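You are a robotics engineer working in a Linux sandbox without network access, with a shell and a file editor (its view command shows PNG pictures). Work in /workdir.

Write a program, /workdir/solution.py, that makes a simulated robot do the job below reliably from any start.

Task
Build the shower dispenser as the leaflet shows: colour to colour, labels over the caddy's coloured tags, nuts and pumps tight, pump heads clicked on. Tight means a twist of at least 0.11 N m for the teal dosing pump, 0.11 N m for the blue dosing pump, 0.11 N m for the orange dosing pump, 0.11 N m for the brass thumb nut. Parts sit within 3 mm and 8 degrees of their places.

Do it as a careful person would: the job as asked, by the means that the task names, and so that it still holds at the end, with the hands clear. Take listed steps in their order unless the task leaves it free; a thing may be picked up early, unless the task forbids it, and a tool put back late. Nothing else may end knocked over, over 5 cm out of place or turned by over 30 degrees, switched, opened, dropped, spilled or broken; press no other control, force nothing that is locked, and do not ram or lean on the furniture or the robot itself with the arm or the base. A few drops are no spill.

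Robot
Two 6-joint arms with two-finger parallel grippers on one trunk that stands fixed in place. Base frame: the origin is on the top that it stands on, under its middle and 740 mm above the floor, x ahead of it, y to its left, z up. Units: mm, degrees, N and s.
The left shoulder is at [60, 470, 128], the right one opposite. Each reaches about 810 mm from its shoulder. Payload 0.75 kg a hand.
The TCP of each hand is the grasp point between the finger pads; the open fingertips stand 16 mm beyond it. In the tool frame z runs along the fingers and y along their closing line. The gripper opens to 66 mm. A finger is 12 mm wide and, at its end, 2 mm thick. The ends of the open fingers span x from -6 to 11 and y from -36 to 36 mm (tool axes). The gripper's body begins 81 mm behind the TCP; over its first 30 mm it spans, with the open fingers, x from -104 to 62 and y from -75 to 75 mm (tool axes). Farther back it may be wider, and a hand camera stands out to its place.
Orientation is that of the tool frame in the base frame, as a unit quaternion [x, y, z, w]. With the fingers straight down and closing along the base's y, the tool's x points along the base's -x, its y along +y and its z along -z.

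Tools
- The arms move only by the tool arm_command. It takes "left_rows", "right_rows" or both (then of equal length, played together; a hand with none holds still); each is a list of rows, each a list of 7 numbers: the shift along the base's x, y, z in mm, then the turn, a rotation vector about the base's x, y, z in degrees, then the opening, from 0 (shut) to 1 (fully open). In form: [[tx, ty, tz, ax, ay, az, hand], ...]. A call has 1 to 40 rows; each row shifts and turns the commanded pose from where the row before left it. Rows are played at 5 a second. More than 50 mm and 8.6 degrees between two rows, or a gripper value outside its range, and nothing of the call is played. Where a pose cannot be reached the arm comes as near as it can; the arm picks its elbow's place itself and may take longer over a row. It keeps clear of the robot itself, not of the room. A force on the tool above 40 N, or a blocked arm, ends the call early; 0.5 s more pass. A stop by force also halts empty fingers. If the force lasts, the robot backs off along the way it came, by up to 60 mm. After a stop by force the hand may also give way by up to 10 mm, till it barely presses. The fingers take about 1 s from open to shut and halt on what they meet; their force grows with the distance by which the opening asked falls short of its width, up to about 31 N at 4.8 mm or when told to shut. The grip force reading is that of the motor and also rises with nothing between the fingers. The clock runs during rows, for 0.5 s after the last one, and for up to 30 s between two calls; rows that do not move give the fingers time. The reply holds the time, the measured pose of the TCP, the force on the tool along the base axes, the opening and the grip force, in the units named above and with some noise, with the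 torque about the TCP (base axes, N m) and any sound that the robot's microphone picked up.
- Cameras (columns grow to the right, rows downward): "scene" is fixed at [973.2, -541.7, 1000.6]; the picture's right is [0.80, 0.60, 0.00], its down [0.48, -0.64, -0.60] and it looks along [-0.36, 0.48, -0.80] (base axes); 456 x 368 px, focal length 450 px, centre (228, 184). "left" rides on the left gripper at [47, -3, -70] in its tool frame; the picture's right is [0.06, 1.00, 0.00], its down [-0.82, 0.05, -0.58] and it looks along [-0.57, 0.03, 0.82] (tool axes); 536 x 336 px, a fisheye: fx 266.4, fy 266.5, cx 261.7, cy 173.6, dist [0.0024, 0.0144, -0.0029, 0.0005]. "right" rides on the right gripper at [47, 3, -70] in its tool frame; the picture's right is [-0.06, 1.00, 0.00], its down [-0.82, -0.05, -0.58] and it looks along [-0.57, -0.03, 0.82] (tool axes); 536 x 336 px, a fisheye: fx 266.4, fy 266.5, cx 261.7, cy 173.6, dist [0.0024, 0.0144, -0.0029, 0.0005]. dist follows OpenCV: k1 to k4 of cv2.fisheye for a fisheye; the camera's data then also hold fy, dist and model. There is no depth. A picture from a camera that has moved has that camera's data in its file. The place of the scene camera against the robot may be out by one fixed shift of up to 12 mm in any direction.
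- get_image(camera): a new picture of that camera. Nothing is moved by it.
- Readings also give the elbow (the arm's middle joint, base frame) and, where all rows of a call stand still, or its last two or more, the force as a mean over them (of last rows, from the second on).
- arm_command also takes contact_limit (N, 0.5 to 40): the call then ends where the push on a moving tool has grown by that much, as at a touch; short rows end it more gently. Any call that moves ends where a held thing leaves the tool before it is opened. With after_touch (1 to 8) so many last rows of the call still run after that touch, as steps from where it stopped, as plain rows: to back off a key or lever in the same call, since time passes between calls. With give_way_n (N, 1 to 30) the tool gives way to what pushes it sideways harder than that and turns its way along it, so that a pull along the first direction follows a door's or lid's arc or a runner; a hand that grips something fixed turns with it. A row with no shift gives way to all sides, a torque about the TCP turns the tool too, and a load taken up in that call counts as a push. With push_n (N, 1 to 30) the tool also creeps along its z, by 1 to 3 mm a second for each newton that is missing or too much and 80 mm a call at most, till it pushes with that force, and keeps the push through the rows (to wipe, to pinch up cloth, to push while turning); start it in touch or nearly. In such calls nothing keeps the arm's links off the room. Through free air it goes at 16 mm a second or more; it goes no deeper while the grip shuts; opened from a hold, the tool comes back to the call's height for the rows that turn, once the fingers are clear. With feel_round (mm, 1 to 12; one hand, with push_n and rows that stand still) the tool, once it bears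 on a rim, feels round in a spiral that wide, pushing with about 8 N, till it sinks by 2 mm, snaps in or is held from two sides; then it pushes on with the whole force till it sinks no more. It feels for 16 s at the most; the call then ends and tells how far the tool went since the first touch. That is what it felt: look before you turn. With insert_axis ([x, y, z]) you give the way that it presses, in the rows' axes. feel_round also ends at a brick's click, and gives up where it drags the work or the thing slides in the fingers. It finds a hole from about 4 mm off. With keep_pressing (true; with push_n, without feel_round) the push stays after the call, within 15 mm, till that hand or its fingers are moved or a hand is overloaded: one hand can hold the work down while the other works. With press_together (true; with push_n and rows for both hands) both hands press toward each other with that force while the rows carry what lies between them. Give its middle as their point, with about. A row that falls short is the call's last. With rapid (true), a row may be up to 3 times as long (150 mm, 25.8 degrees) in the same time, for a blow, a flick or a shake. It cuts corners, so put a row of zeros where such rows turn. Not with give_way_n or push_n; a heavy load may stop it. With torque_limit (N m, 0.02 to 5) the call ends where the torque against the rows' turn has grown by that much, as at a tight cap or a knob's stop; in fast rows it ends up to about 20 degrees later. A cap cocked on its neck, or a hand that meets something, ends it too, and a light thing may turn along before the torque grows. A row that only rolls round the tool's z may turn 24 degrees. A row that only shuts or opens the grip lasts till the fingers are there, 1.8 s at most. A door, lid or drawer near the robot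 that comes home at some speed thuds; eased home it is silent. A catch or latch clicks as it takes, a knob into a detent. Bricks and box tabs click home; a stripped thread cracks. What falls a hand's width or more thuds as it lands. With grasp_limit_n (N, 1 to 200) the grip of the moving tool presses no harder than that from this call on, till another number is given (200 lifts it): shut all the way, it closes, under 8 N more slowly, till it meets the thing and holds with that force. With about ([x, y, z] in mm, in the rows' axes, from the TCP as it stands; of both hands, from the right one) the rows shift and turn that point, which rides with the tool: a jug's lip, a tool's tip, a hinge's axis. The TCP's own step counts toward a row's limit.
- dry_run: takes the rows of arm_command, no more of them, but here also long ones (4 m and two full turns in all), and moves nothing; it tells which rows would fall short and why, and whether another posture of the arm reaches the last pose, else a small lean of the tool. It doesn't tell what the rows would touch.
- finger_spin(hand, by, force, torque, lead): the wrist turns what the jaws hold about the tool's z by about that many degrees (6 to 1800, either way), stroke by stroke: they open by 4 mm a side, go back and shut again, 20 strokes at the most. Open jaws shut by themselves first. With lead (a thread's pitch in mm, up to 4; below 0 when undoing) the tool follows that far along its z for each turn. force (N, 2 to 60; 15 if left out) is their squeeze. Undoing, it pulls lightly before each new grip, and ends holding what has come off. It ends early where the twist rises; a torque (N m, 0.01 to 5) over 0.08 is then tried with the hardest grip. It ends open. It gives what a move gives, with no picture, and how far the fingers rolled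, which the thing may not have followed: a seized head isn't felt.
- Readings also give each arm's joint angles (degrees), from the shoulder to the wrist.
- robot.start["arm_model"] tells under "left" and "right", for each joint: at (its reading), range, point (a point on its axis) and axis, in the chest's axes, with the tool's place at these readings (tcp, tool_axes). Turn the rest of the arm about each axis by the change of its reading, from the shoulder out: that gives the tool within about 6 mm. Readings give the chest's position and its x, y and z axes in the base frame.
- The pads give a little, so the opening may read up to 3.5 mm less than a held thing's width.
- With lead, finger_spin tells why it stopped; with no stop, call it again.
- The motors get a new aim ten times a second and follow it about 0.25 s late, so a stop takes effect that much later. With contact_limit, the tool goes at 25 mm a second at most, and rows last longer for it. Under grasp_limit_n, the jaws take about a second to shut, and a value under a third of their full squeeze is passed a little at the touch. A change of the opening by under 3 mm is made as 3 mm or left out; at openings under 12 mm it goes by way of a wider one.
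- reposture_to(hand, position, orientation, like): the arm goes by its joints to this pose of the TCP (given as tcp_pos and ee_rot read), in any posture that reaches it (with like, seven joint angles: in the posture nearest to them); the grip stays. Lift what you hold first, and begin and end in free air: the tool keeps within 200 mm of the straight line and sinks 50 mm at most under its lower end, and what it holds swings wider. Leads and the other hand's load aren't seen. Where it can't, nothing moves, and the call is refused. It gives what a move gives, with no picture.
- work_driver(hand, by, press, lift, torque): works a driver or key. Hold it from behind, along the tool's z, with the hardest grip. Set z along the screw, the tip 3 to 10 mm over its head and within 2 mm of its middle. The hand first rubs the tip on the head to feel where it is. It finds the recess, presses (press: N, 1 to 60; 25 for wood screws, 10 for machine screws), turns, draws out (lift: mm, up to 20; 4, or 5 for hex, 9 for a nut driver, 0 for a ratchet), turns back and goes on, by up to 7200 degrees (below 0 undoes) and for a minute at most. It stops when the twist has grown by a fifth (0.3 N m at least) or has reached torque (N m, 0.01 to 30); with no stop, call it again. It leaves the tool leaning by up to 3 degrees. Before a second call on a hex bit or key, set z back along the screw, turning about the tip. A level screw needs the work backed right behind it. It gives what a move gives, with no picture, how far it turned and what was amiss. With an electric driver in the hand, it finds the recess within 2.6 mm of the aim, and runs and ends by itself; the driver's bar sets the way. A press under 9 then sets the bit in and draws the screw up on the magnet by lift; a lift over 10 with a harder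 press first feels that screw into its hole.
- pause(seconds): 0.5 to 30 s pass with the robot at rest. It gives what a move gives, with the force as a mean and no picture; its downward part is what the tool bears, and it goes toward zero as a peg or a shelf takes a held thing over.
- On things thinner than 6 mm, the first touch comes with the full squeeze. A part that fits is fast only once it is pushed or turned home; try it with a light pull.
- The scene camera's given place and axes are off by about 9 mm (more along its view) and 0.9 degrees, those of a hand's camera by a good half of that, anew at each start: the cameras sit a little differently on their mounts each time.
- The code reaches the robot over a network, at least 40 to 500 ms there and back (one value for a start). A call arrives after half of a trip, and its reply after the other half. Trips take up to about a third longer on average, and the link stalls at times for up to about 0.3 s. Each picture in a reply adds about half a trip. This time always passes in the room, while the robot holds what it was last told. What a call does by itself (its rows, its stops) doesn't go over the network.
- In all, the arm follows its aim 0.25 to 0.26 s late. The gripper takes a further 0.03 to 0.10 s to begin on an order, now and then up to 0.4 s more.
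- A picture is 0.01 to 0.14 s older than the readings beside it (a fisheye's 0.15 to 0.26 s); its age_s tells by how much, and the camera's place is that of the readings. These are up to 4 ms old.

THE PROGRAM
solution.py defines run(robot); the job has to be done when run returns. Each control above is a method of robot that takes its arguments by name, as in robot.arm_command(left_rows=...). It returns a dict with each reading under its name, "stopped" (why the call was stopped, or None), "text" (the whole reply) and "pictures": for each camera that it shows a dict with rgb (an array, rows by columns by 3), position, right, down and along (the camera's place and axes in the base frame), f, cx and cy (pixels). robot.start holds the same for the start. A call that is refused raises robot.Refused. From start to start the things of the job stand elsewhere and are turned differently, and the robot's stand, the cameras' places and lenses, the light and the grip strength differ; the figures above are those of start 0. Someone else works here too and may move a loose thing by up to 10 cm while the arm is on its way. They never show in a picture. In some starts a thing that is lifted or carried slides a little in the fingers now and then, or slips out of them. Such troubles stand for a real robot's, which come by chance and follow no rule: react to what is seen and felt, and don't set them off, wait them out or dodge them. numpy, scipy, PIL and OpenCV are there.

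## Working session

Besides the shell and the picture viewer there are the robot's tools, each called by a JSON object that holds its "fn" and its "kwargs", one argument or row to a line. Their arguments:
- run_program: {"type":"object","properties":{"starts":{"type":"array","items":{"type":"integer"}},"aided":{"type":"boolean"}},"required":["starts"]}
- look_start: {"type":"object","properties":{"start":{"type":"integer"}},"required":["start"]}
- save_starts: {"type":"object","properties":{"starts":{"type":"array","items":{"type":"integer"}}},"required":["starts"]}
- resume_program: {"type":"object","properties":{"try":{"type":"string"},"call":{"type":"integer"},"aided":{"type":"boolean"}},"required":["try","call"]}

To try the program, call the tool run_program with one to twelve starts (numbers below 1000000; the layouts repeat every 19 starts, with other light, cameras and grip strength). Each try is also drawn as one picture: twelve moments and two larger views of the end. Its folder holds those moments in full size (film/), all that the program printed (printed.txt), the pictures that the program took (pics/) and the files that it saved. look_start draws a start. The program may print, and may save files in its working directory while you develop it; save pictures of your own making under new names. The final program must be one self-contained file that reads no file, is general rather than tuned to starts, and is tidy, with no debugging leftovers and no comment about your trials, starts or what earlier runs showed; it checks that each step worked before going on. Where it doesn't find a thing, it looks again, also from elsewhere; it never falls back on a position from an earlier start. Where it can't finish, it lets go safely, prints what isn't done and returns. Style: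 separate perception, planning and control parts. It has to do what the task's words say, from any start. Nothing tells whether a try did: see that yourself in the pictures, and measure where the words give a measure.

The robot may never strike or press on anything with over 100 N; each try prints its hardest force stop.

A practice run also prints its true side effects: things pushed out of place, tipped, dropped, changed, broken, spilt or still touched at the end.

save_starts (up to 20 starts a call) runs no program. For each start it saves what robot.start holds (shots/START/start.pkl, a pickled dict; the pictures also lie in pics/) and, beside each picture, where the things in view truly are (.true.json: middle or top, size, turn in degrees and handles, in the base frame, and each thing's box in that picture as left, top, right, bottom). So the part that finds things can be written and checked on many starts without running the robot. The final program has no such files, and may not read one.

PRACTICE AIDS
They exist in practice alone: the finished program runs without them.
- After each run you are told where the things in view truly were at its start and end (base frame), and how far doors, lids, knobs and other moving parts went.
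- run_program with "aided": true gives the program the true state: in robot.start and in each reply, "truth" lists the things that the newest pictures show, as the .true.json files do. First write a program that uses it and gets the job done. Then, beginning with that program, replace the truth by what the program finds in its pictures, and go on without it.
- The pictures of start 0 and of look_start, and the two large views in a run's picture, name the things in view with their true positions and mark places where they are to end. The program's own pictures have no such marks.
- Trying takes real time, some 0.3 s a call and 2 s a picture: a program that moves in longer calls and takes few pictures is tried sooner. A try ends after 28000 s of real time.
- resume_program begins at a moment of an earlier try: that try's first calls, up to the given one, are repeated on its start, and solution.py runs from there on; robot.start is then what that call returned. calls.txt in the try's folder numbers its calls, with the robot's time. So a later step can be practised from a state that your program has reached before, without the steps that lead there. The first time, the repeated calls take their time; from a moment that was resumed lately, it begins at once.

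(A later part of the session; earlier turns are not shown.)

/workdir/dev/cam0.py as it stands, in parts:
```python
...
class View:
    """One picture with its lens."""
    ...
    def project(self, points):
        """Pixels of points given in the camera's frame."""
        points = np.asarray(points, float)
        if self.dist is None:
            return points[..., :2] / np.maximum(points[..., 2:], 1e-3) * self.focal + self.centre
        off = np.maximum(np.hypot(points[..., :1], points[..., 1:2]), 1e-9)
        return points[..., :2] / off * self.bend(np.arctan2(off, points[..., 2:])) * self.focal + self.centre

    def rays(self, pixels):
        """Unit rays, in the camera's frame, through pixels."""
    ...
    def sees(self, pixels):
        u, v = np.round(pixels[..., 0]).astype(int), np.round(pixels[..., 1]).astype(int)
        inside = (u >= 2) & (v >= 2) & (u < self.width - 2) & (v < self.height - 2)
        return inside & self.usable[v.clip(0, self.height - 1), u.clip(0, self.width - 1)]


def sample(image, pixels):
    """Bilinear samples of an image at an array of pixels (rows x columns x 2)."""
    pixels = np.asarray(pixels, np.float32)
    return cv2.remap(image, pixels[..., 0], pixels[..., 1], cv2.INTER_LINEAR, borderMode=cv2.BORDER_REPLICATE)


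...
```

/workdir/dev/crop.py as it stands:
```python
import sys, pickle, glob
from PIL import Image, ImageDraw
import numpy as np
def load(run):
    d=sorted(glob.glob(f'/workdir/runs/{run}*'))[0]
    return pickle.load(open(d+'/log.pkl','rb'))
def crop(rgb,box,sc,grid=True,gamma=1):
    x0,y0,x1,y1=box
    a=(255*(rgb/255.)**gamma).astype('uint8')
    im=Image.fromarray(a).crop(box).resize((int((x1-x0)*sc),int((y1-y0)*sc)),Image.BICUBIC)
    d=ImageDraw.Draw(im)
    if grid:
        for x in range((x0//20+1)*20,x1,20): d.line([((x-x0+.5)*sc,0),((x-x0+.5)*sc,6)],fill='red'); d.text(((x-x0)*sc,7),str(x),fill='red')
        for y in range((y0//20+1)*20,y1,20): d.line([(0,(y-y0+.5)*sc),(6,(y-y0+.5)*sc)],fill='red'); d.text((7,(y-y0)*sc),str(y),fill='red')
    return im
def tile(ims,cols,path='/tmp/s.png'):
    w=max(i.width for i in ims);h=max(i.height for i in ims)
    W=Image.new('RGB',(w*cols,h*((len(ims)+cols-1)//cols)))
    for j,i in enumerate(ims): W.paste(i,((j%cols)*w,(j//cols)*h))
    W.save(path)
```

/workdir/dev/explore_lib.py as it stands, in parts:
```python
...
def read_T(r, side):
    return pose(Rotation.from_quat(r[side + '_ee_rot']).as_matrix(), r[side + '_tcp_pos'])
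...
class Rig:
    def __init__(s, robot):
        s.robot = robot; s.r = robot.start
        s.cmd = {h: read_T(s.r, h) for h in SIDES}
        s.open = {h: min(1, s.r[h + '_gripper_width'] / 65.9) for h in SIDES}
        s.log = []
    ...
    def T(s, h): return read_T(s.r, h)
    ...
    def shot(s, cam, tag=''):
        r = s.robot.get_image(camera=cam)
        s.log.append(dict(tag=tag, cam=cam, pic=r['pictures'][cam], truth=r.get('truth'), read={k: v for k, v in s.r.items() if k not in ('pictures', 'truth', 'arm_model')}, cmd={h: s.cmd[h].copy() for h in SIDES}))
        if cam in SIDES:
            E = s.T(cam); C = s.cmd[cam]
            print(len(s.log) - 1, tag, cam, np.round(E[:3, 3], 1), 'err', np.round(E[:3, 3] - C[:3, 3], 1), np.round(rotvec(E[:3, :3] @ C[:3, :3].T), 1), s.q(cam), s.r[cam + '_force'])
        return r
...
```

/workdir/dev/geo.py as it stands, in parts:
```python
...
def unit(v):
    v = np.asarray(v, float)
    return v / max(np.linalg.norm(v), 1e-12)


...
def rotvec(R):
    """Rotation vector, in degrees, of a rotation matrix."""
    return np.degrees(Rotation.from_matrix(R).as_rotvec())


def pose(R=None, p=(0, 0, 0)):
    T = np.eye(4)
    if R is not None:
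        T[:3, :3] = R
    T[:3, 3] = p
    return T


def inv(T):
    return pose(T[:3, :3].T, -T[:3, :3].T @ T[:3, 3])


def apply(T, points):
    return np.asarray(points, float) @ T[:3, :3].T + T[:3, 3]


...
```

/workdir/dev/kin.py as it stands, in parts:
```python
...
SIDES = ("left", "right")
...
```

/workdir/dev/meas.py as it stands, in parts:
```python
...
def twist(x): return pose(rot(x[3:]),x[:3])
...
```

View /tmp/s.png

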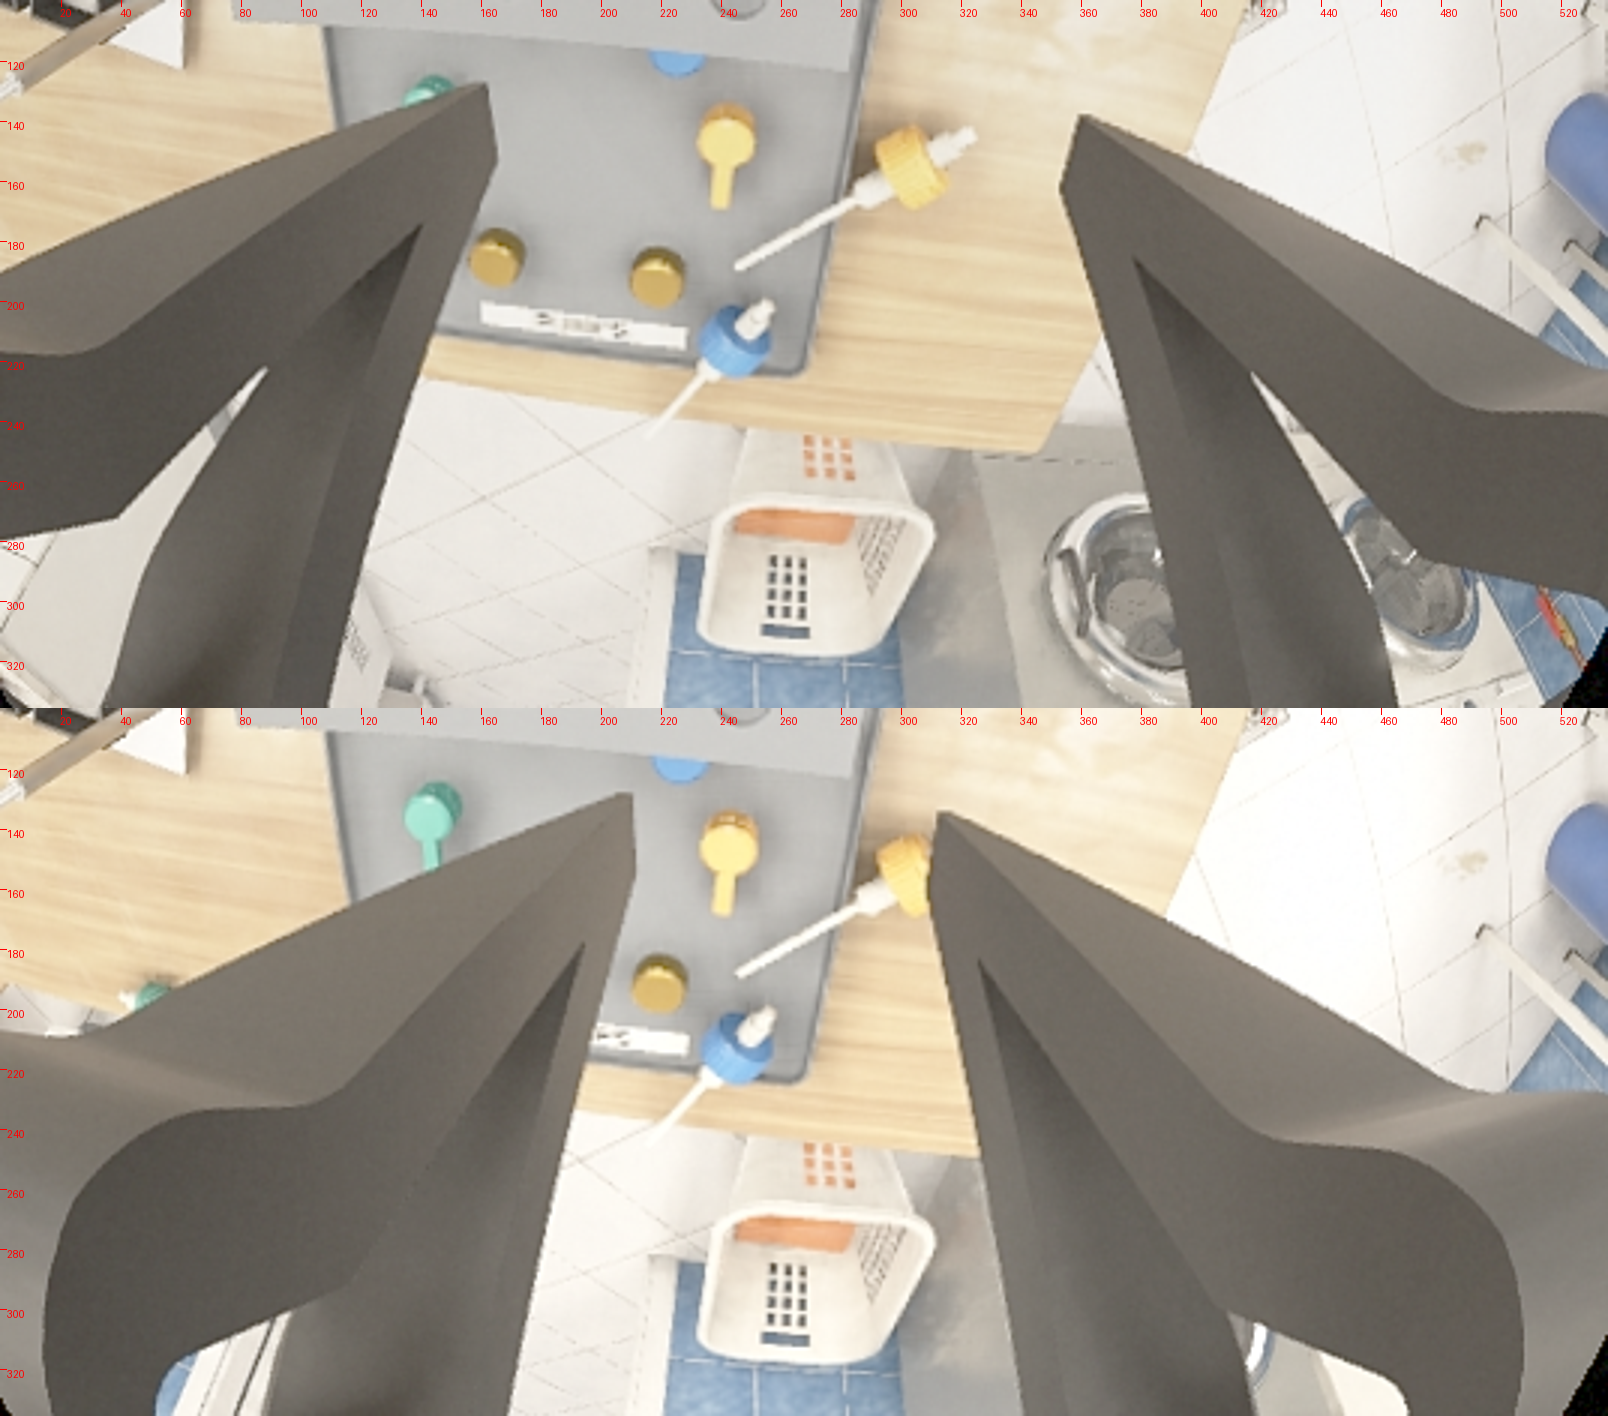

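```bash
cd /workdir/dev; cat > m2.py <<'EOF'
from meas import *
import pickle
from explore_lib import read_T
L=load('005')
obs=[]
for i in range(23,33):
    h=L[i]['cam']; obs.append((View(L[i]['pic']),(8,h),L[i]['read'][h+'_gripper_width']))
mounts={h:[] for h in SIDES}
for s in range(19):
    st=pickle.load(open(f'/workdir/shots/{s}/start.pkl','rb'))
    for h in SIDES:
        v=View(st['pictures'][h]); obs.append((v,(s,h),st[h+'_gripper_width'])); mounts[h].append(inv(read_T(st,h))@v.given)
NOM={}
for h in SIDES:
    m=np.array(mounts[h]); NOM[h]=pose(Rotation.from_matrix(m[:,:3,:3]).mean().as_matrix(),m[:,:3,3].mean(0)); print(h,NOM[h].round(4).tolist(),m[:,:3,3].std(0),rotvec(NOM[h][:3,:3]))
keys=sorted({o[1] for o in obs})
def segs(p):
    # far outer tip, far inner tip, near inner tip, near inner back, far outer back
    P1=np.array([p[0],p[1],p[2]]);P2=np.array([p[0],p[3],p[2]]);P3=np.array([p[4],p[3],p[5]]);P4=np.array([p[6],p[7],-35]);P5=np.array([p[8],p[9],-25])
    return [(P1,P5,np.linspace(.06,.95,16),1),(P2,P3,np.linspace(.2,.8,6),1),(P3,P4,np.linspace(.06,.95,16),1)]
def pts(p,w):
    P=[];Tn=[]
    for sg in (1,-1):
        for a,b,s,_ in segs(p):
            q=a+s[:,None]*(b-a); q[:,1]+=w/2; q[:,1]*=sg; P.append(q); t=unit(b-a)*[1,sg,1]; Tn.append(np.tile(t,(len(s),1)))
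    return np.vstack(P),np.vstack(Tn)
p=np.array([-6,2,16,0,6,16,16,1.5,-14,24.])
# initial lines from hand-picked pixels
def pick(i,k,pix):
    return obs[i][0].rays(np.array(pix,float))
def res0(x):
    M=inv(NOM['left']@twist(x[10:])); out=[]
    for o,w,lines in ((8,66,[[(363,138),(520,217)],[(359,138),(353,162)],[(353,162),(396,334)],[(159,127),(2,190)],[(162,128),(165,152)],[(165,152),(109,334)]]),(2,33,[[(315,134),(478,222)],[(312,134),(309,158)],[(309,158),(341,334)],[(206,128),(40,205)],[(210,128),(211,152)],[(211,152),(169,334)]])):
        for j,ln in enumerate(lines):
            sg=1 if j<3 else -1; a,b,_,_=segs(x[:10])[j%3]; a=apply(M,(a+[0,w/2,0])*[1,sg,1]); b=apply(M,(b+[0,w/2,0])*[1,sg,1])
            out+=list(obs[o][0].rays(np.array(ln,float))@unit(np.cross(a,b))*266)
    return np.r_[out,x[10:13]/3,x[13:]/.3,(x[:10]-p)*[1,1,1,1,1,1,.01,.3,.01,.01]]
x=least_squares(res0,np.r_[p,np.zeros(6)]).x; print(x); p=x[:10]
E={k:np.zeros(6) for k in keys}
def geom(o,p,e):
    v,k,w=o; M=inv(NOM[k[1]]@twist(e)); P,Tn=pts(p,w); u=v.project(apply(M,P)); t=v.project(apply(M,P+.1*Tn))-u; t/=np.linalg.norm(t,axis=1,keepdims=True)
    n=np.c_[t[:,1],-t[:,0]]*np.r_[[1]*16,[-1]*22,[-1]*16,[1]*22][:,None]
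    return u,n
def meas(o,u,n,R):
    v=o[0]; s=np.arange(-R,R+.01,.5); g=cv2.GaussianBlur(v.rgb.mean(2),(0,0),.7)
    c=sample(g,u[:,None]+s[None,:,None]*n[:,None]); d=c[:,2:]-c[:,:-2]; sc=d/(c[:,:-2]+30)**.3; k=sc.argmax(1).clip(1,d.shape[1]-2); i=np.arange(len(k))
    for _ in range(2): k=np.where(d[i,k+1]>d[i,k],k+1,np.where(d[i,k-1]>d[i,k],k-1,k)).clip(1,d.shape[1]-2)
    off=s[1:-1][k]+.25*((d[i,k-1]-d[i,k+1])/np.minimum(d[i,k-1]-2*d[i,k]+d[i,k+1],-1e-6)).clip(-2,2)
    return off,np.clip((d[i,k]-4)/15,0,1)*v.sees(u)
for R in (30,20,10,5,3,3):
    M=[]
    for o in obs:
        u,n=geom(o,p,E[o[1]]); off,w=meas(o,u,n,R); M.append((u+off[:,None]*n,n,w))
    def res(x):
        out=[]
        for o,(t,n,w) in zip(obs,M):
            j=keys.index(o[1]); u,_=geom(o,x[:10],x[10+6*j:16+6*j]); r=((u-t)*n).sum(1)*w/.3; sc=R/3; out.append(np.sign(r)*sc*np.sqrt(np.log1p((r/sc)**2)))
        e=x[10:].reshape(-1,6)
        return np.r_[np.concatenate(out),(e/[3,3,3,.3,.3,.3]).ravel()]
    from scipy.sparse import lil_matrix
    S=lil_matrix((len(obs)*76+6*len(keys),10+6*len(keys)))
    for i,o in enumerate(obs): j=keys.index(o[1]); S[76*i:76*i+76,:10]=1; S[76*i:76*i+76,10+6*j:16+6*j]=1
    for j in range(6*len(keys)): S[len(obs)*76+j,10+j]=1
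    x=np.r_[p,np.concatenate([E[k] for k in keys])]
    from scipy.optimize._numdiff import approx_derivative
    for it in range(5):
        J=approx_derivative(res,x,method='2-point',abs_step=1e-4,sparsity=S).toarray(); r=res(x); H=J.T@J+np.eye(len(x))*.05
        if R>8: H[:10,:10]+=np.eye(10)*1e5
        x=x-np.linalg.solve(H,J.T@r)
    p=x[:10]; E={k:x[10+6*j:16+6*j] for j,k in enumerate(keys)}; print(R,p,np.std(res(x))*.3)
e=np.array([E[k] for k in keys]); print(e.std(0),e.mean(0)); print(np.sqrt(np.diag(np.linalg.inv(H)))[:22])
for k in keys: print(k,E[k],round(np.linalg.norm(E[k][:3]),1),round(np.linalg.norm(E[k][3:]),2))
pickle.dump((NOM,p,E),open('/tmp/fing.pkl','wb'))
EOF
time python3 m2.py
```

```text
left [[0.0605, -0.8164, -0.5743, 47.4346], [0.9982, 0.0493, 0.0351, -3.001], [-0.0003, -0.5753, 0.8179, -69.3607], [0.0, 0.0, 0.0, 1.0]] [0.22 0.14 0.28] [-28.12 -26.44  83.59]
right [[-0.059, -0.8167, -0.574, 46.6613], [0.9983, -0.0484, -0.0337, 1.9079], [-0.0003, -0.575, 0.8181, -70.2411], [0.0, 0.0, 0.0, 1.0]] [0.25 0.13 0.15] [-26.89 -28.5   90.17]
[  2.91   4.89  15.81  -0.01  -2.33  15.31 -22.96   5.08  12.97  18.29  -0.02  -0.1    9.17  -0.03   0.13   0.18]
30 [  3.11   4.94  15.81  -0.15  -2.53  15.28 -23.05   4.81  13.06  18.3 ] 4.350637613134727
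20 [  3.28   4.97  15.81  -0.25  -2.71  15.26 -23.11   4.65  13.14  18.3 ] 1.6417825298735695
10 [  3.37   4.99  15.8   -0.29  -2.81  15.25 -23.14   4.6   13.17  18.3 ] 0.8598017034162645
5 [  9.03   1.59  15.56  -0.13  -0.92  15.26 -19.15   4.97  17.46  18.4 ] 0.45661594013677353
3 [  9.89   1.58  13.98  -0.13  -0.02  14.06 -17.85   4.86  17.73  18.49] 0.3103121105423707
3 [ 10.35   1.58  13.87  -0.12   0.44  13.95 -17.39   4.85  18.2   18.24] 0.2946577261301414
[11.3  10.44 10.97  0.24  0.38  0.34] [ 5.05 -0.03 -0.1   0.   -0.01  0.03]
[0.41 0.18 0.43 0.02 0.41 0.43 0.44 0.06 0.41 0.25 0.59 0.71 0.73 0.26 0.27 0.22 0.23 0.43 0.43 0.11 0.12 0.03]
(0, 'left') [ 19.91 -16.48 -25.67   0.05   0.17  -0.22] 36.4 0.28
(0, 'right') [-0.71 -2.47 -9.65  0.04 -0.24  0.08] 10.0 0.26
(1, 'left') [  1.5   -2.5  -11.39  -0.22   0.3    0.02] 11.8 0.38
(1, 'right') [ 0.41 -5.64 -6.85  0.45 -0.72  0.16] 8.9 0.87
(2, 'left') [-37.83 -14.07  22.64   0.32  -0.78  -0.14] 46.3 0.85
(2, 'right') [33.6   8.97 18.17 -0.13  0.42  0.08] 39.2 0.44
(3, 'left') [ 0.02  1.12 -0.04 -0.29  0.14 -0.21] 1.1 0.38
(3, 'right') [ 1.42 -1.09 -6.1   0.26 -0.26 -0.16] 6.4 0.4
(4, 'left') [ 2.   -1.2   0.02 -0.13  0.01 -0.21] 2.3 0.25
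(4, 'right') [ 2.69  0.44 -7.43  0.2  -0.4   0.62] 7.9 0.76
(5, 'left') [-1.48  2.46 -3.47  0.34  0.35 -0.24] 4.5 0.54
(5, 'right') [12.24 13.42 10.95 -0.09 -0.05  0.19] 21.2 0.22
(6, 'left') [ 1.88 -6.54 -2.78  0.4   0.63 -0.36] 7.4 0.83
(6, 'right') [ 0.2  -3.03 -7.62 -0.27 -0.99  0.13] 8.2 1.03
(7, 'left') [-2.37  3.01  1.09 -0.27  0.12  0.37] 4.0 0.48
(7, 'right') [-1.29 -1.9   0.99 -0.33 -0.09  0.76] 2.5 0.84
(8, 'left') [-0.08 -3.76  5.44  0.11  0.37  0.06] 6.6 0.39
(8, 'right') [-0.11 -4.26  4.33  0.21 -0.59  0.97] 6.1 1.15
(9, 'left') [15.96 27.9  17.38 -0.38  0.44 -0.32] 36.5 0.66
(9, 'right') [ 1.11 -7.88 12.96  0.1  -0.09  0.01] 15.2 0.13
(10, 'left') [6.15 4.29 1.84 0.27 0.1  0.04] 7.7 0.29
(10, 'right') [ 19.25 -16.43 -11.68   0.13   0.38   0.11] 27.9 0.42
(11, 'left') [  5.15  13.15 -20.33  -0.07   0.17  -0.56] 24.8 0.59
(11, 'right') [ 4.86 -0.52 -3.16 -0.52 -0.47 -0.21] 5.8 0.73
(12, 'left') [ 4.17 -0.35 -1.51  0.22 -0.41  0.74] 4.4 0.87
(12, 'right') [ 2.97  3.6  -0.97  0.1  -0.2  -0.02] 4.8 0.22
(13, 'left') [14.37 12.69 15.21 -0.04  0.18 -0.01] 24.5 0.19
(13, 'right') [29.36 18.54 26.38 -0.29  0.56 -0.08] 43.6 0.64
(14, 'left') [16.88 20.16 12.68 -0.21  0.43 -0.12] 29.2 0.49
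(14, 'right') [ 4.13  3.08  4.35  0.06 -0.18 -0.49] 6.7 0.52
(15, 'left') [ -0.58  -1.34 -11.87  -0.12   0.18   0.14] 12.0 0.26
(15, 'right') [ 0.66  4.48 -3.59 -0.02 -0.04  0.06] 5.8 0.07
(16, 'left') [ 1.55 -1.17 -6.65  0.24  0.14  0.46] 6.9 0.54
(16, 'right') [ 2.44  1.92 -3.59 -0.42 -0.47  0.38] 4.7 0.74
(17, 'left') [-0.52  0.74 -5.24  0.    0.08 -0.46] 5.3 0.46
(17, 'right') [ 22.7  -12.08  -8.27  -0.05   0.38  -0.39] 27.0 0.55
(18, 'left') [  6.16 -11.56  -2.74   0.14   0.07  -0.01] 13.4 0.15
(18, 'right') [  3.2  -26.75   2.23   0.32   0.07   0.15] 27.0 0.36
real	0m8.619s
user	0m11.668s
sys	0m0.272s
```

```bash
cd /workdir/dev; python3 - <<'EOF'
s=open('m2.py').read()
a=s.index("# initial lines"); b=s.index("E={k:np.zeros(6)")
s=s[:a]+"p=np.array([5.3,1.58,14,-0.12,-4.6,14,-22.4,4.85,13.2,18.24])\n"+s[b:]
s=s.replace("for R in (30,20,10,5,3,3):","""G=np.stack(np.meshgrid(np.arange(-12,12.1,1),np.arange(-12,12.1,1),np.arange(-21,21.1,1.5),indexing='ij'),-1).reshape(-1,3)
for o in obs:
    v,k,w=o; u,n=geom(o,p,np.zeros(6)); P=apply(inv(NOM[k[1]]),pts(p,w)[0]); g=cv2.GaussianBlur(np.log(v.rgb.mean(2)+20),(0,0),3)
    D=np.dstack([cv2.Sobel(g,cv2.CV_32F,1,0),cv2.Sobel(g,cv2.CV_32F,0,1)]); uv=v.project(P[None]-G[:,None])
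    sc=((sample(D,uv)*n).sum(2).clip(-1,1)*v.sees(uv)).mean(1); E[k]=np.r_[G[sc.argmax()],0,0,0]
for R in (7,5,3,3,3):""")
open('m2.py','w').write(s)
EOF
time python3 m2.py
```

```text
left [[0.0605, -0.8164, -0.5743, 47.4346], [0.9982, 0.0493, 0.0351, -3.001], [-0.0003, -0.5753, 0.8179, -69.3607], [0.0, 0.0, 0.0, 1.0]] [0.22 0.14 0.28] [-28.12 -26.44  83.59]
right [[-0.059, -0.8167, -0.574, 46.6613], [0.9983, -0.0484, -0.0337, 1.9079], [-0.0003, -0.575, 0.8181, -70.2411], [0.0, 0.0, 0.0, 1.0]] [0.25 0.13 0.15] [-26.89 -28.5   90.17]
7 [  8.89   0.69  16.18  -0.16  -1.28  16.35 -19.88   5.01  17.14  18.66] 0.47136488740229576
5 [  8.5    1.08  16.45  -0.15  -1.56  16.51 -20.28   5.08  16.71  19.46] 0.3200542808105472
3 [  8.41   1.74  15.85  -0.13  -1.45  15.98 -20.02   5.06  16.55  19.68] 0.23465341757676783
3 [  8.49   1.59  15.86  -0.13  -1.42  15.95 -19.99   5.06  16.53  19.84] 0.21607857256196497
3 [  8.4    1.62  16.11  -0.13  -1.51  16.22 -20.17   5.09  16.51  19.92] 0.21667398244689037
[2.68 3.05 6.53 0.25 0.36 0.3 ] [ 1.78  0.06 -0.04 -0.   -0.05  0.06]
[0.41 0.17 0.41 0.02 0.41 0.41 0.43 0.05 0.41 0.23 0.27 0.42 0.41 0.12 0.15 0.03 0.22 0.42 0.41 0.1  0.12 0.03]
(0, 'left') [ 5.04  0.38 -3.94 -0.01 -0.05 -0.16] 6.4 0.17
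(0, 'right') [-0.55 -2.26 -6.68 -0.01 -0.27  0.09] 7.1 0.28
(1, 'left') [ 1.49 -2.32 -8.45 -0.28  0.25  0.04] 8.9 0.38
(1, 'right') [ 0.52 -5.43 -3.87  0.43 -0.72  0.16] 6.7 0.86
(2, 'left') [-1.07  4.62  2.83 -0.11  0.32 -0.12] 5.5 0.36
(2, 'right') [ 7.87 -4.07 -4.95  0.6  -0.24  0.4 ] 10.2 0.76
(3, 'left') [-0.19  1.43  2.87 -0.28  0.2  -0.19] 3.2 0.39
(3, 'right') [ 1.52 -0.78 -3.17  0.28 -0.25 -0.16] 3.6 0.41
(4, 'left') [-1.3  -1.35 12.71 -0.05 -0.3   0.14] 12.9 0.33
(4, 'right') [ 2.7   0.64 -4.42  0.15 -0.34  0.61] 5.2 0.71
(5, 'left') [-1.59  2.7  -0.52  0.3   0.34 -0.2 ] 3.2 0.5
(5, 'right') [ 0.52  2.66  1.5  -0.11  0.22  0.26] 3.1 0.36
(6, 'left') [ 2.99 -7.52  1.31  0.01  0.16  0.41] 8.2 0.44
(6, 'right') [ 0.34 -2.84 -4.57 -0.33 -1.    0.12] 5.4 1.06
(7, 'left') [-2.36  3.35  4.08 -0.23  0.04  0.4 ] 5.8 0.46
(7, 'right') [-3.37  0.45 -2.39 -0.14 -0.09  0.33] 4.2 0.37
(8, 'left') [-0.1  -3.55  8.41  0.06  0.31  0.07] 9.1 0.33
(8, 'right') [-0.03 -4.08  7.36  0.15 -0.57  0.96] 8.4 1.13
(9, 'left') [ 0.86 -0.05  6.7   0.27  0.34 -0.27] 6.8 0.51
(9, 'right') [ 6.19  5.32 16.33 -0.08  0.53 -0.3 ] 18.3 0.62
(10, 'left') [5.99 4.54 4.8  0.24 0.14 0.03] 8.9 0.27
(10, 'right') [ 4.68 -0.99  0.68  0.03 -0.25 -0.12] 4.8 0.28
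(11, 'left') [  2.93   0.7  -12.5   -0.13   0.15  -0.23] 12.9 0.3
(11, 'right') [ 5.05 -0.39 -0.16 -0.61 -0.51 -0.23] 5.1 0.83
(12, 'left') [-0.45  2.31 -8.31  0.06  0.6  -0.12] 8.6 0.61
(12, 'right') [ 3.05  3.98  2.08  0.17 -0.19 -0.04] 5.4 0.26
(13, 'left') [ 1.6  -0.82 14.65 -0.26  0.23  0.01] 14.8 0.35
(13, 'right') [ 1.76  1.51  2.24 -0.13  0.16 -0.4 ] 3.2 0.45
(14, 'left') [ 1.53  2.62 -2.38 -0.17  0.45  0.14] 3.9 0.5
(14, 'right') [ 4.33  3.49  7.26  0.11 -0.22 -0.47] 9.1 0.54
(15, 'left') [-1.22 -1.51 -7.13 -0.09  0.19 -0.05] 7.4 0.22
(15, 'right') [ 0.75  4.88 -0.63  0.04 -0.02  0.05] 5.0 0.07
(16, 'left') [ 1.52 -1.09 -3.66  0.12  0.09  0.48] 4.1 0.51
(16, 'right') [ 2.43  2.3  -0.63 -0.36 -0.4   0.37] 3.4 0.66
(17, 'left') [-0.53  0.87 -2.27 -0.1   0.01 -0.42] 2.5 0.44
(17, 'right') [  2.45  -0.64 -11.87  -0.19  -0.68   0.33] 12.1 0.78
(18, 'left') [ 5.27 -3.88 -3.78  0.02 -0.34  0.19] 7.6 0.39
(18, 'right') [ 7.16 -2.99 -0.99  0.56 -0.29  0.13] 7.8 0.65
real	0m13.501s
user	0m16.043s
sys	0m0.484s
```

```bash
cd /workdir; ls; ls dev; wc -l dev/*.py; cat dev/geo.py dev/kin.py dev/explore_lib.py
```

```text
dev
pics
runs
shots
solution.py
start0
build.py
cam0.py
crop.py
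e1.py
e2.py
explore_lib.py
geo.py
kin.py
m1.py
m2.py
meas.py
shapes0.py
sheet.py
truthlib.py
    8 dev/build.py
   72 dev/cam0.py
   20 dev/crop.py
   43 dev/e1.py
   72 dev/e2.py
   61 dev/explore_lib.py
   41 dev/geo.py
   65 dev/kin.py
   31 dev/m1.py
   68 dev/m2.py
   76 dev/meas.py
   88 dev/shapes0.py
   11 dev/sheet.py
   15 dev/truthlib.py
  671 total
import math
import numpy as np
import cv2
from scipy.spatial.transform import Rotation

X, Y, Z = np.eye(3)


def unit(v):
    v = np.asarray(v, float)
    return v / max(np.linalg.norm(v), 1e-12)


def rot(vector_deg):
    """Rotation matrix of a rotation vector given in degrees."""
    return cv2.Rodrigues(np.radians(np.asarray(vector_deg, float)))[0]


def rotvec(R):
    """Rotation vector, in degrees, of a rotation matrix."""
    return np.degrees(Rotation.from_matrix(R).as_rotvec())


def pose(R=None, p=(0, 0, 0)):
    T = np.eye(4)
    if R is not None:
        T[:3, :3] = R
    T[:3, 3] = p
    return T


def inv(T):
    return pose(T[:3, :3].T, -T[:3, :3].T @ T[:3, 3])


def apply(T, points):
    return np.asarray(points, float) @ T[:3, :3].T + T[:3, 3]


def wrap(angle, period=360.0):
    return (angle + period / 2) % period - period / 2
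from geo import *

SIDES = ("left", "right")
SIGN = {"left": -1.0, "right": 1.0}
SHOULDER = {"left": np.array([60.0, 470.0, 128.0]), "right": np.array([60.0, -470.0, 128.0])}
UPPER_ARM = np.array([59.5, 0.0, 300.0])
FOREARM, HAND = 300.0, 199.8
JOINT_LOW = np.array([-175.0, -104.0, 2.0, -175.0, -105.0, -175.0])
JOINT_HIGH = np.array([175.0, 70.0, 178.0, 175.0, 126.0, 175.0])


def ry(a):
    c, s = math.cos(math.radians(a)), math.sin(math.radians(a))
    return np.array([[c, 0, s], [0, 1, 0], [-s, 0, c]])


def rz(a):
    c, s = math.cos(math.radians(a)), math.sin(math.radians(a))
    return np.array([[c, -s, 0], [s, c, 0], [0, 0, 1]])


def chain(side, q):
    """Tool pose, elbow and wrist centre for six joint angles."""
    s = SIGN[side]
    R = rz(s * q[0]) @ ry(q[1])
    elbow = SHOULDER[side] + R @ UPPER_ARM
    R = R @ ry(q[2])
    wrist = elbow + FOREARM * R[:, 2]
    R = R @ rz(s * q[3]) @ ry(q[4]) @ rz(s * q[5])
    return pose(R, wrist + HAND * R[:, 2]), elbow, wrist


def fk(side, q):
    return chain(side, q)[0]


def ik_all(side, T, margin=3.0):
    """The elbow-up postures (wrist flipped or not) that reach a tool pose."""
    s = SIGN[side]
    w = T[:3, 3] - HAND * T[:3, 2] - SHOULDER[side]
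    upper = np.linalg.norm(UPPER_ARM)
    offset = math.degrees(math.atan2(UPPER_ARM[0], UPPER_ARM[2]))
    d = np.linalg.norm(w)
    c = (d * d - upper ** 2 - FOREARM ** 2) / (2 * upper * FOREARM)
    if abs(c) > 1:
        return []
    bend = math.acos(c)
    lean = math.atan2(math.hypot(w[0], w[1]), w[2]) - math.atan2(FOREARM * math.sin(bend), upper + FOREARM * c)
    azimuth = math.degrees(math.atan2(w[1], w[0]))
    q2, q3 = math.degrees(lean) - offset, math.degrees(bend) + offset
    M = (rz(azimuth) @ ry(q2 + q3)).T @ T[:3, :3]
    pitch = math.degrees(math.acos(max(-1.0, min(1.0, M[2, 2]))))
    a = math.degrees(math.atan2(M[1, 2], M[0, 2]))
    b = math.degrees(math.atan2(M[2, 1], -M[2, 0]))
    found = []
    for wrist in ((a, pitch, b), (wrap(a + 180), -pitch, wrap(b + 180))):
        q = np.array([s * azimuth, q2, q3, s * wrist[0], wrist[1], s * wrist[2]])
        if np.all(q > JOINT_LOW + margin) and np.all(q < JOINT_HIGH - margin):
            found.append(q)
    return found


def ik(side, T, near, margin=3.0):
    found = ik_all(side, T, margin)
    return min(found, key=lambda q: np.abs(q - near).sum()) if found else None
from kin import *
import pickle
CAM = {}
def read_q(r, side):
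    a = r[side + '_joint angles']; return np.array(a[:2] + a[3:], float)
def read_T(r, side):
    return pose(Rotation.from_quat(r[side + '_ee_rot']).as_matrix(), r[side + '_tcp_pos'])
def tool(p, yaw=0, lean=0, lean_az=None):
    """fingers down, camera looking to azimuth yaw; leaned by lean toward lean_az"""
    R = rz(yaw) @ ry(180)
    if lean_az is None: lean_az = yaw
    R = rot(-lean * (rz(lean_az) @ Y)) @ R
    return pose(R, p)
class Rig:
    def __init__(s, robot):
        s.robot = robot; s.r = robot.start
        s.cmd = {h: read_T(s.r, h) for h in SIDES}
        s.open = {h: min(1, s.r[h + '_gripper_width'] / 65.9) for h in SIDES}
        s.log = []
    def q(s, h): return read_q(s.r, h)
    def T(s, h): return read_T(s.r, h)
    def play(s, h, poses, opening=None, **kw):
        if opening is not None: s.open[h] = opening
        rows = []; T = s.cmd[h]
        for P in poses:
            rows.append([*(P[:3, 3] - T[:3, 3]), *rotvec(P[:3, :3] @ T[:3, :3].T), s.open[h]]); T = P
        rows = [[float(v) for v in r] for r in rows]
        for i in range(0, len(rows), 40):
            s.r = s.robot.arm_command(**{h + '_rows': rows[i:i + 40]}, **kw)
            if s.r['stopped']:
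                print('STOP', s.r['stopped']); s.cmd[h] = s.T(h); return s.r
        s.cmd[h] = T
        return s.r
    def line(s, h, T, opening=None, step=30, turn=6, hold=0, **kw):
        A = s.cmd[h]; w = rotvec(T[:3, :3] @ A[:3, :3].T); d = T[:3, 3] - A[:3, 3]
        n = max(1, int(np.ceil(max(np.linalg.norm(d) / step, np.linalg.norm(w) / turn))))
        return s.play(h, [pose(rot(w * k / n) @ A[:3, :3], A[:3, 3] + d * k / n) for k in range(1, n + 1)] + [T] * hold, opening, **kw)
    def joint(s, h, T, opening=None, hold=1):
        q0 = ik(h, s.cmd[h], s.q(h), 0); q1 = ik(h, T, q0)
        if q1 is None: print('NO IK', T[:3, 3]); return None
        n = 1
        while True:
            P = [s.cmd[h]] + [fk(h, q0 + (q1 - q0) * k / n) for k in range(1, n + 1)]
            if all(np.linalg.norm(a[:3, 3] - b[:3, 3]) < 40 and np.linalg.norm(rotvec(a[:3, :3] @ b[:3, :3].T)) < 8.3 for a, b in zip(P, P[1:])): break
            n += 1
        return s.play(h, P[1:] + [P[-1]] * hold, opening)
    def shot(s, cam, tag=''):
        r = s.robot.get_image(camera=cam)
        s.log.append(dict(tag=tag, cam=cam, pic=r['pictures'][cam], truth=r.get('truth'), read={k: v for k, v in s.r.items() if k not in ('pictures', 'truth', 'arm_model')}, cmd={h: s.cmd[h].copy() for h in SIDES}))
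        if cam in SIDES:
            E = s.T(cam); C = s.cmd[cam]
            print(len(s.log) - 1, tag, cam, np.round(E[:3, 3], 1), 'err', np.round(E[:3, 3] - C[:3, 3], 1), np.round(rotvec(E[:3, :3] @ C[:3, :3].T), 1), s.q(cam), s.r[cam + '_force'])
        return r
    def say(s, h, tag=''):
        E = s.T(h); C = s.cmd[h]
        extra = {k: v for k, v in s.r.items() if not k.startswith(('left_', 'right_', 'chest')) and k not in ('pictures', 'truth', 'arm_model', 'text') and 'joints allow' not in k}
        print(tag, h, np.round(E[:3, 3], 1), 'err', np.round(E[:3, 3] - C[:3, 3], 1), np.round(rotvec(E[:3, :3] @ C[:3, :3].T), 1), 'F', s.r[h + '_force'], 'M', s.r[h + '_wrist_torque'], 'w', s.r[h + '_gripper_width'], s.r[h + '_finger_force'], extra)
    def save(s):
        pickle.dump(s.log, open('log.pkl', 'wb'))
def truth(r, name):
    return [t for t in r['truth'] if t['name'] == name]
```

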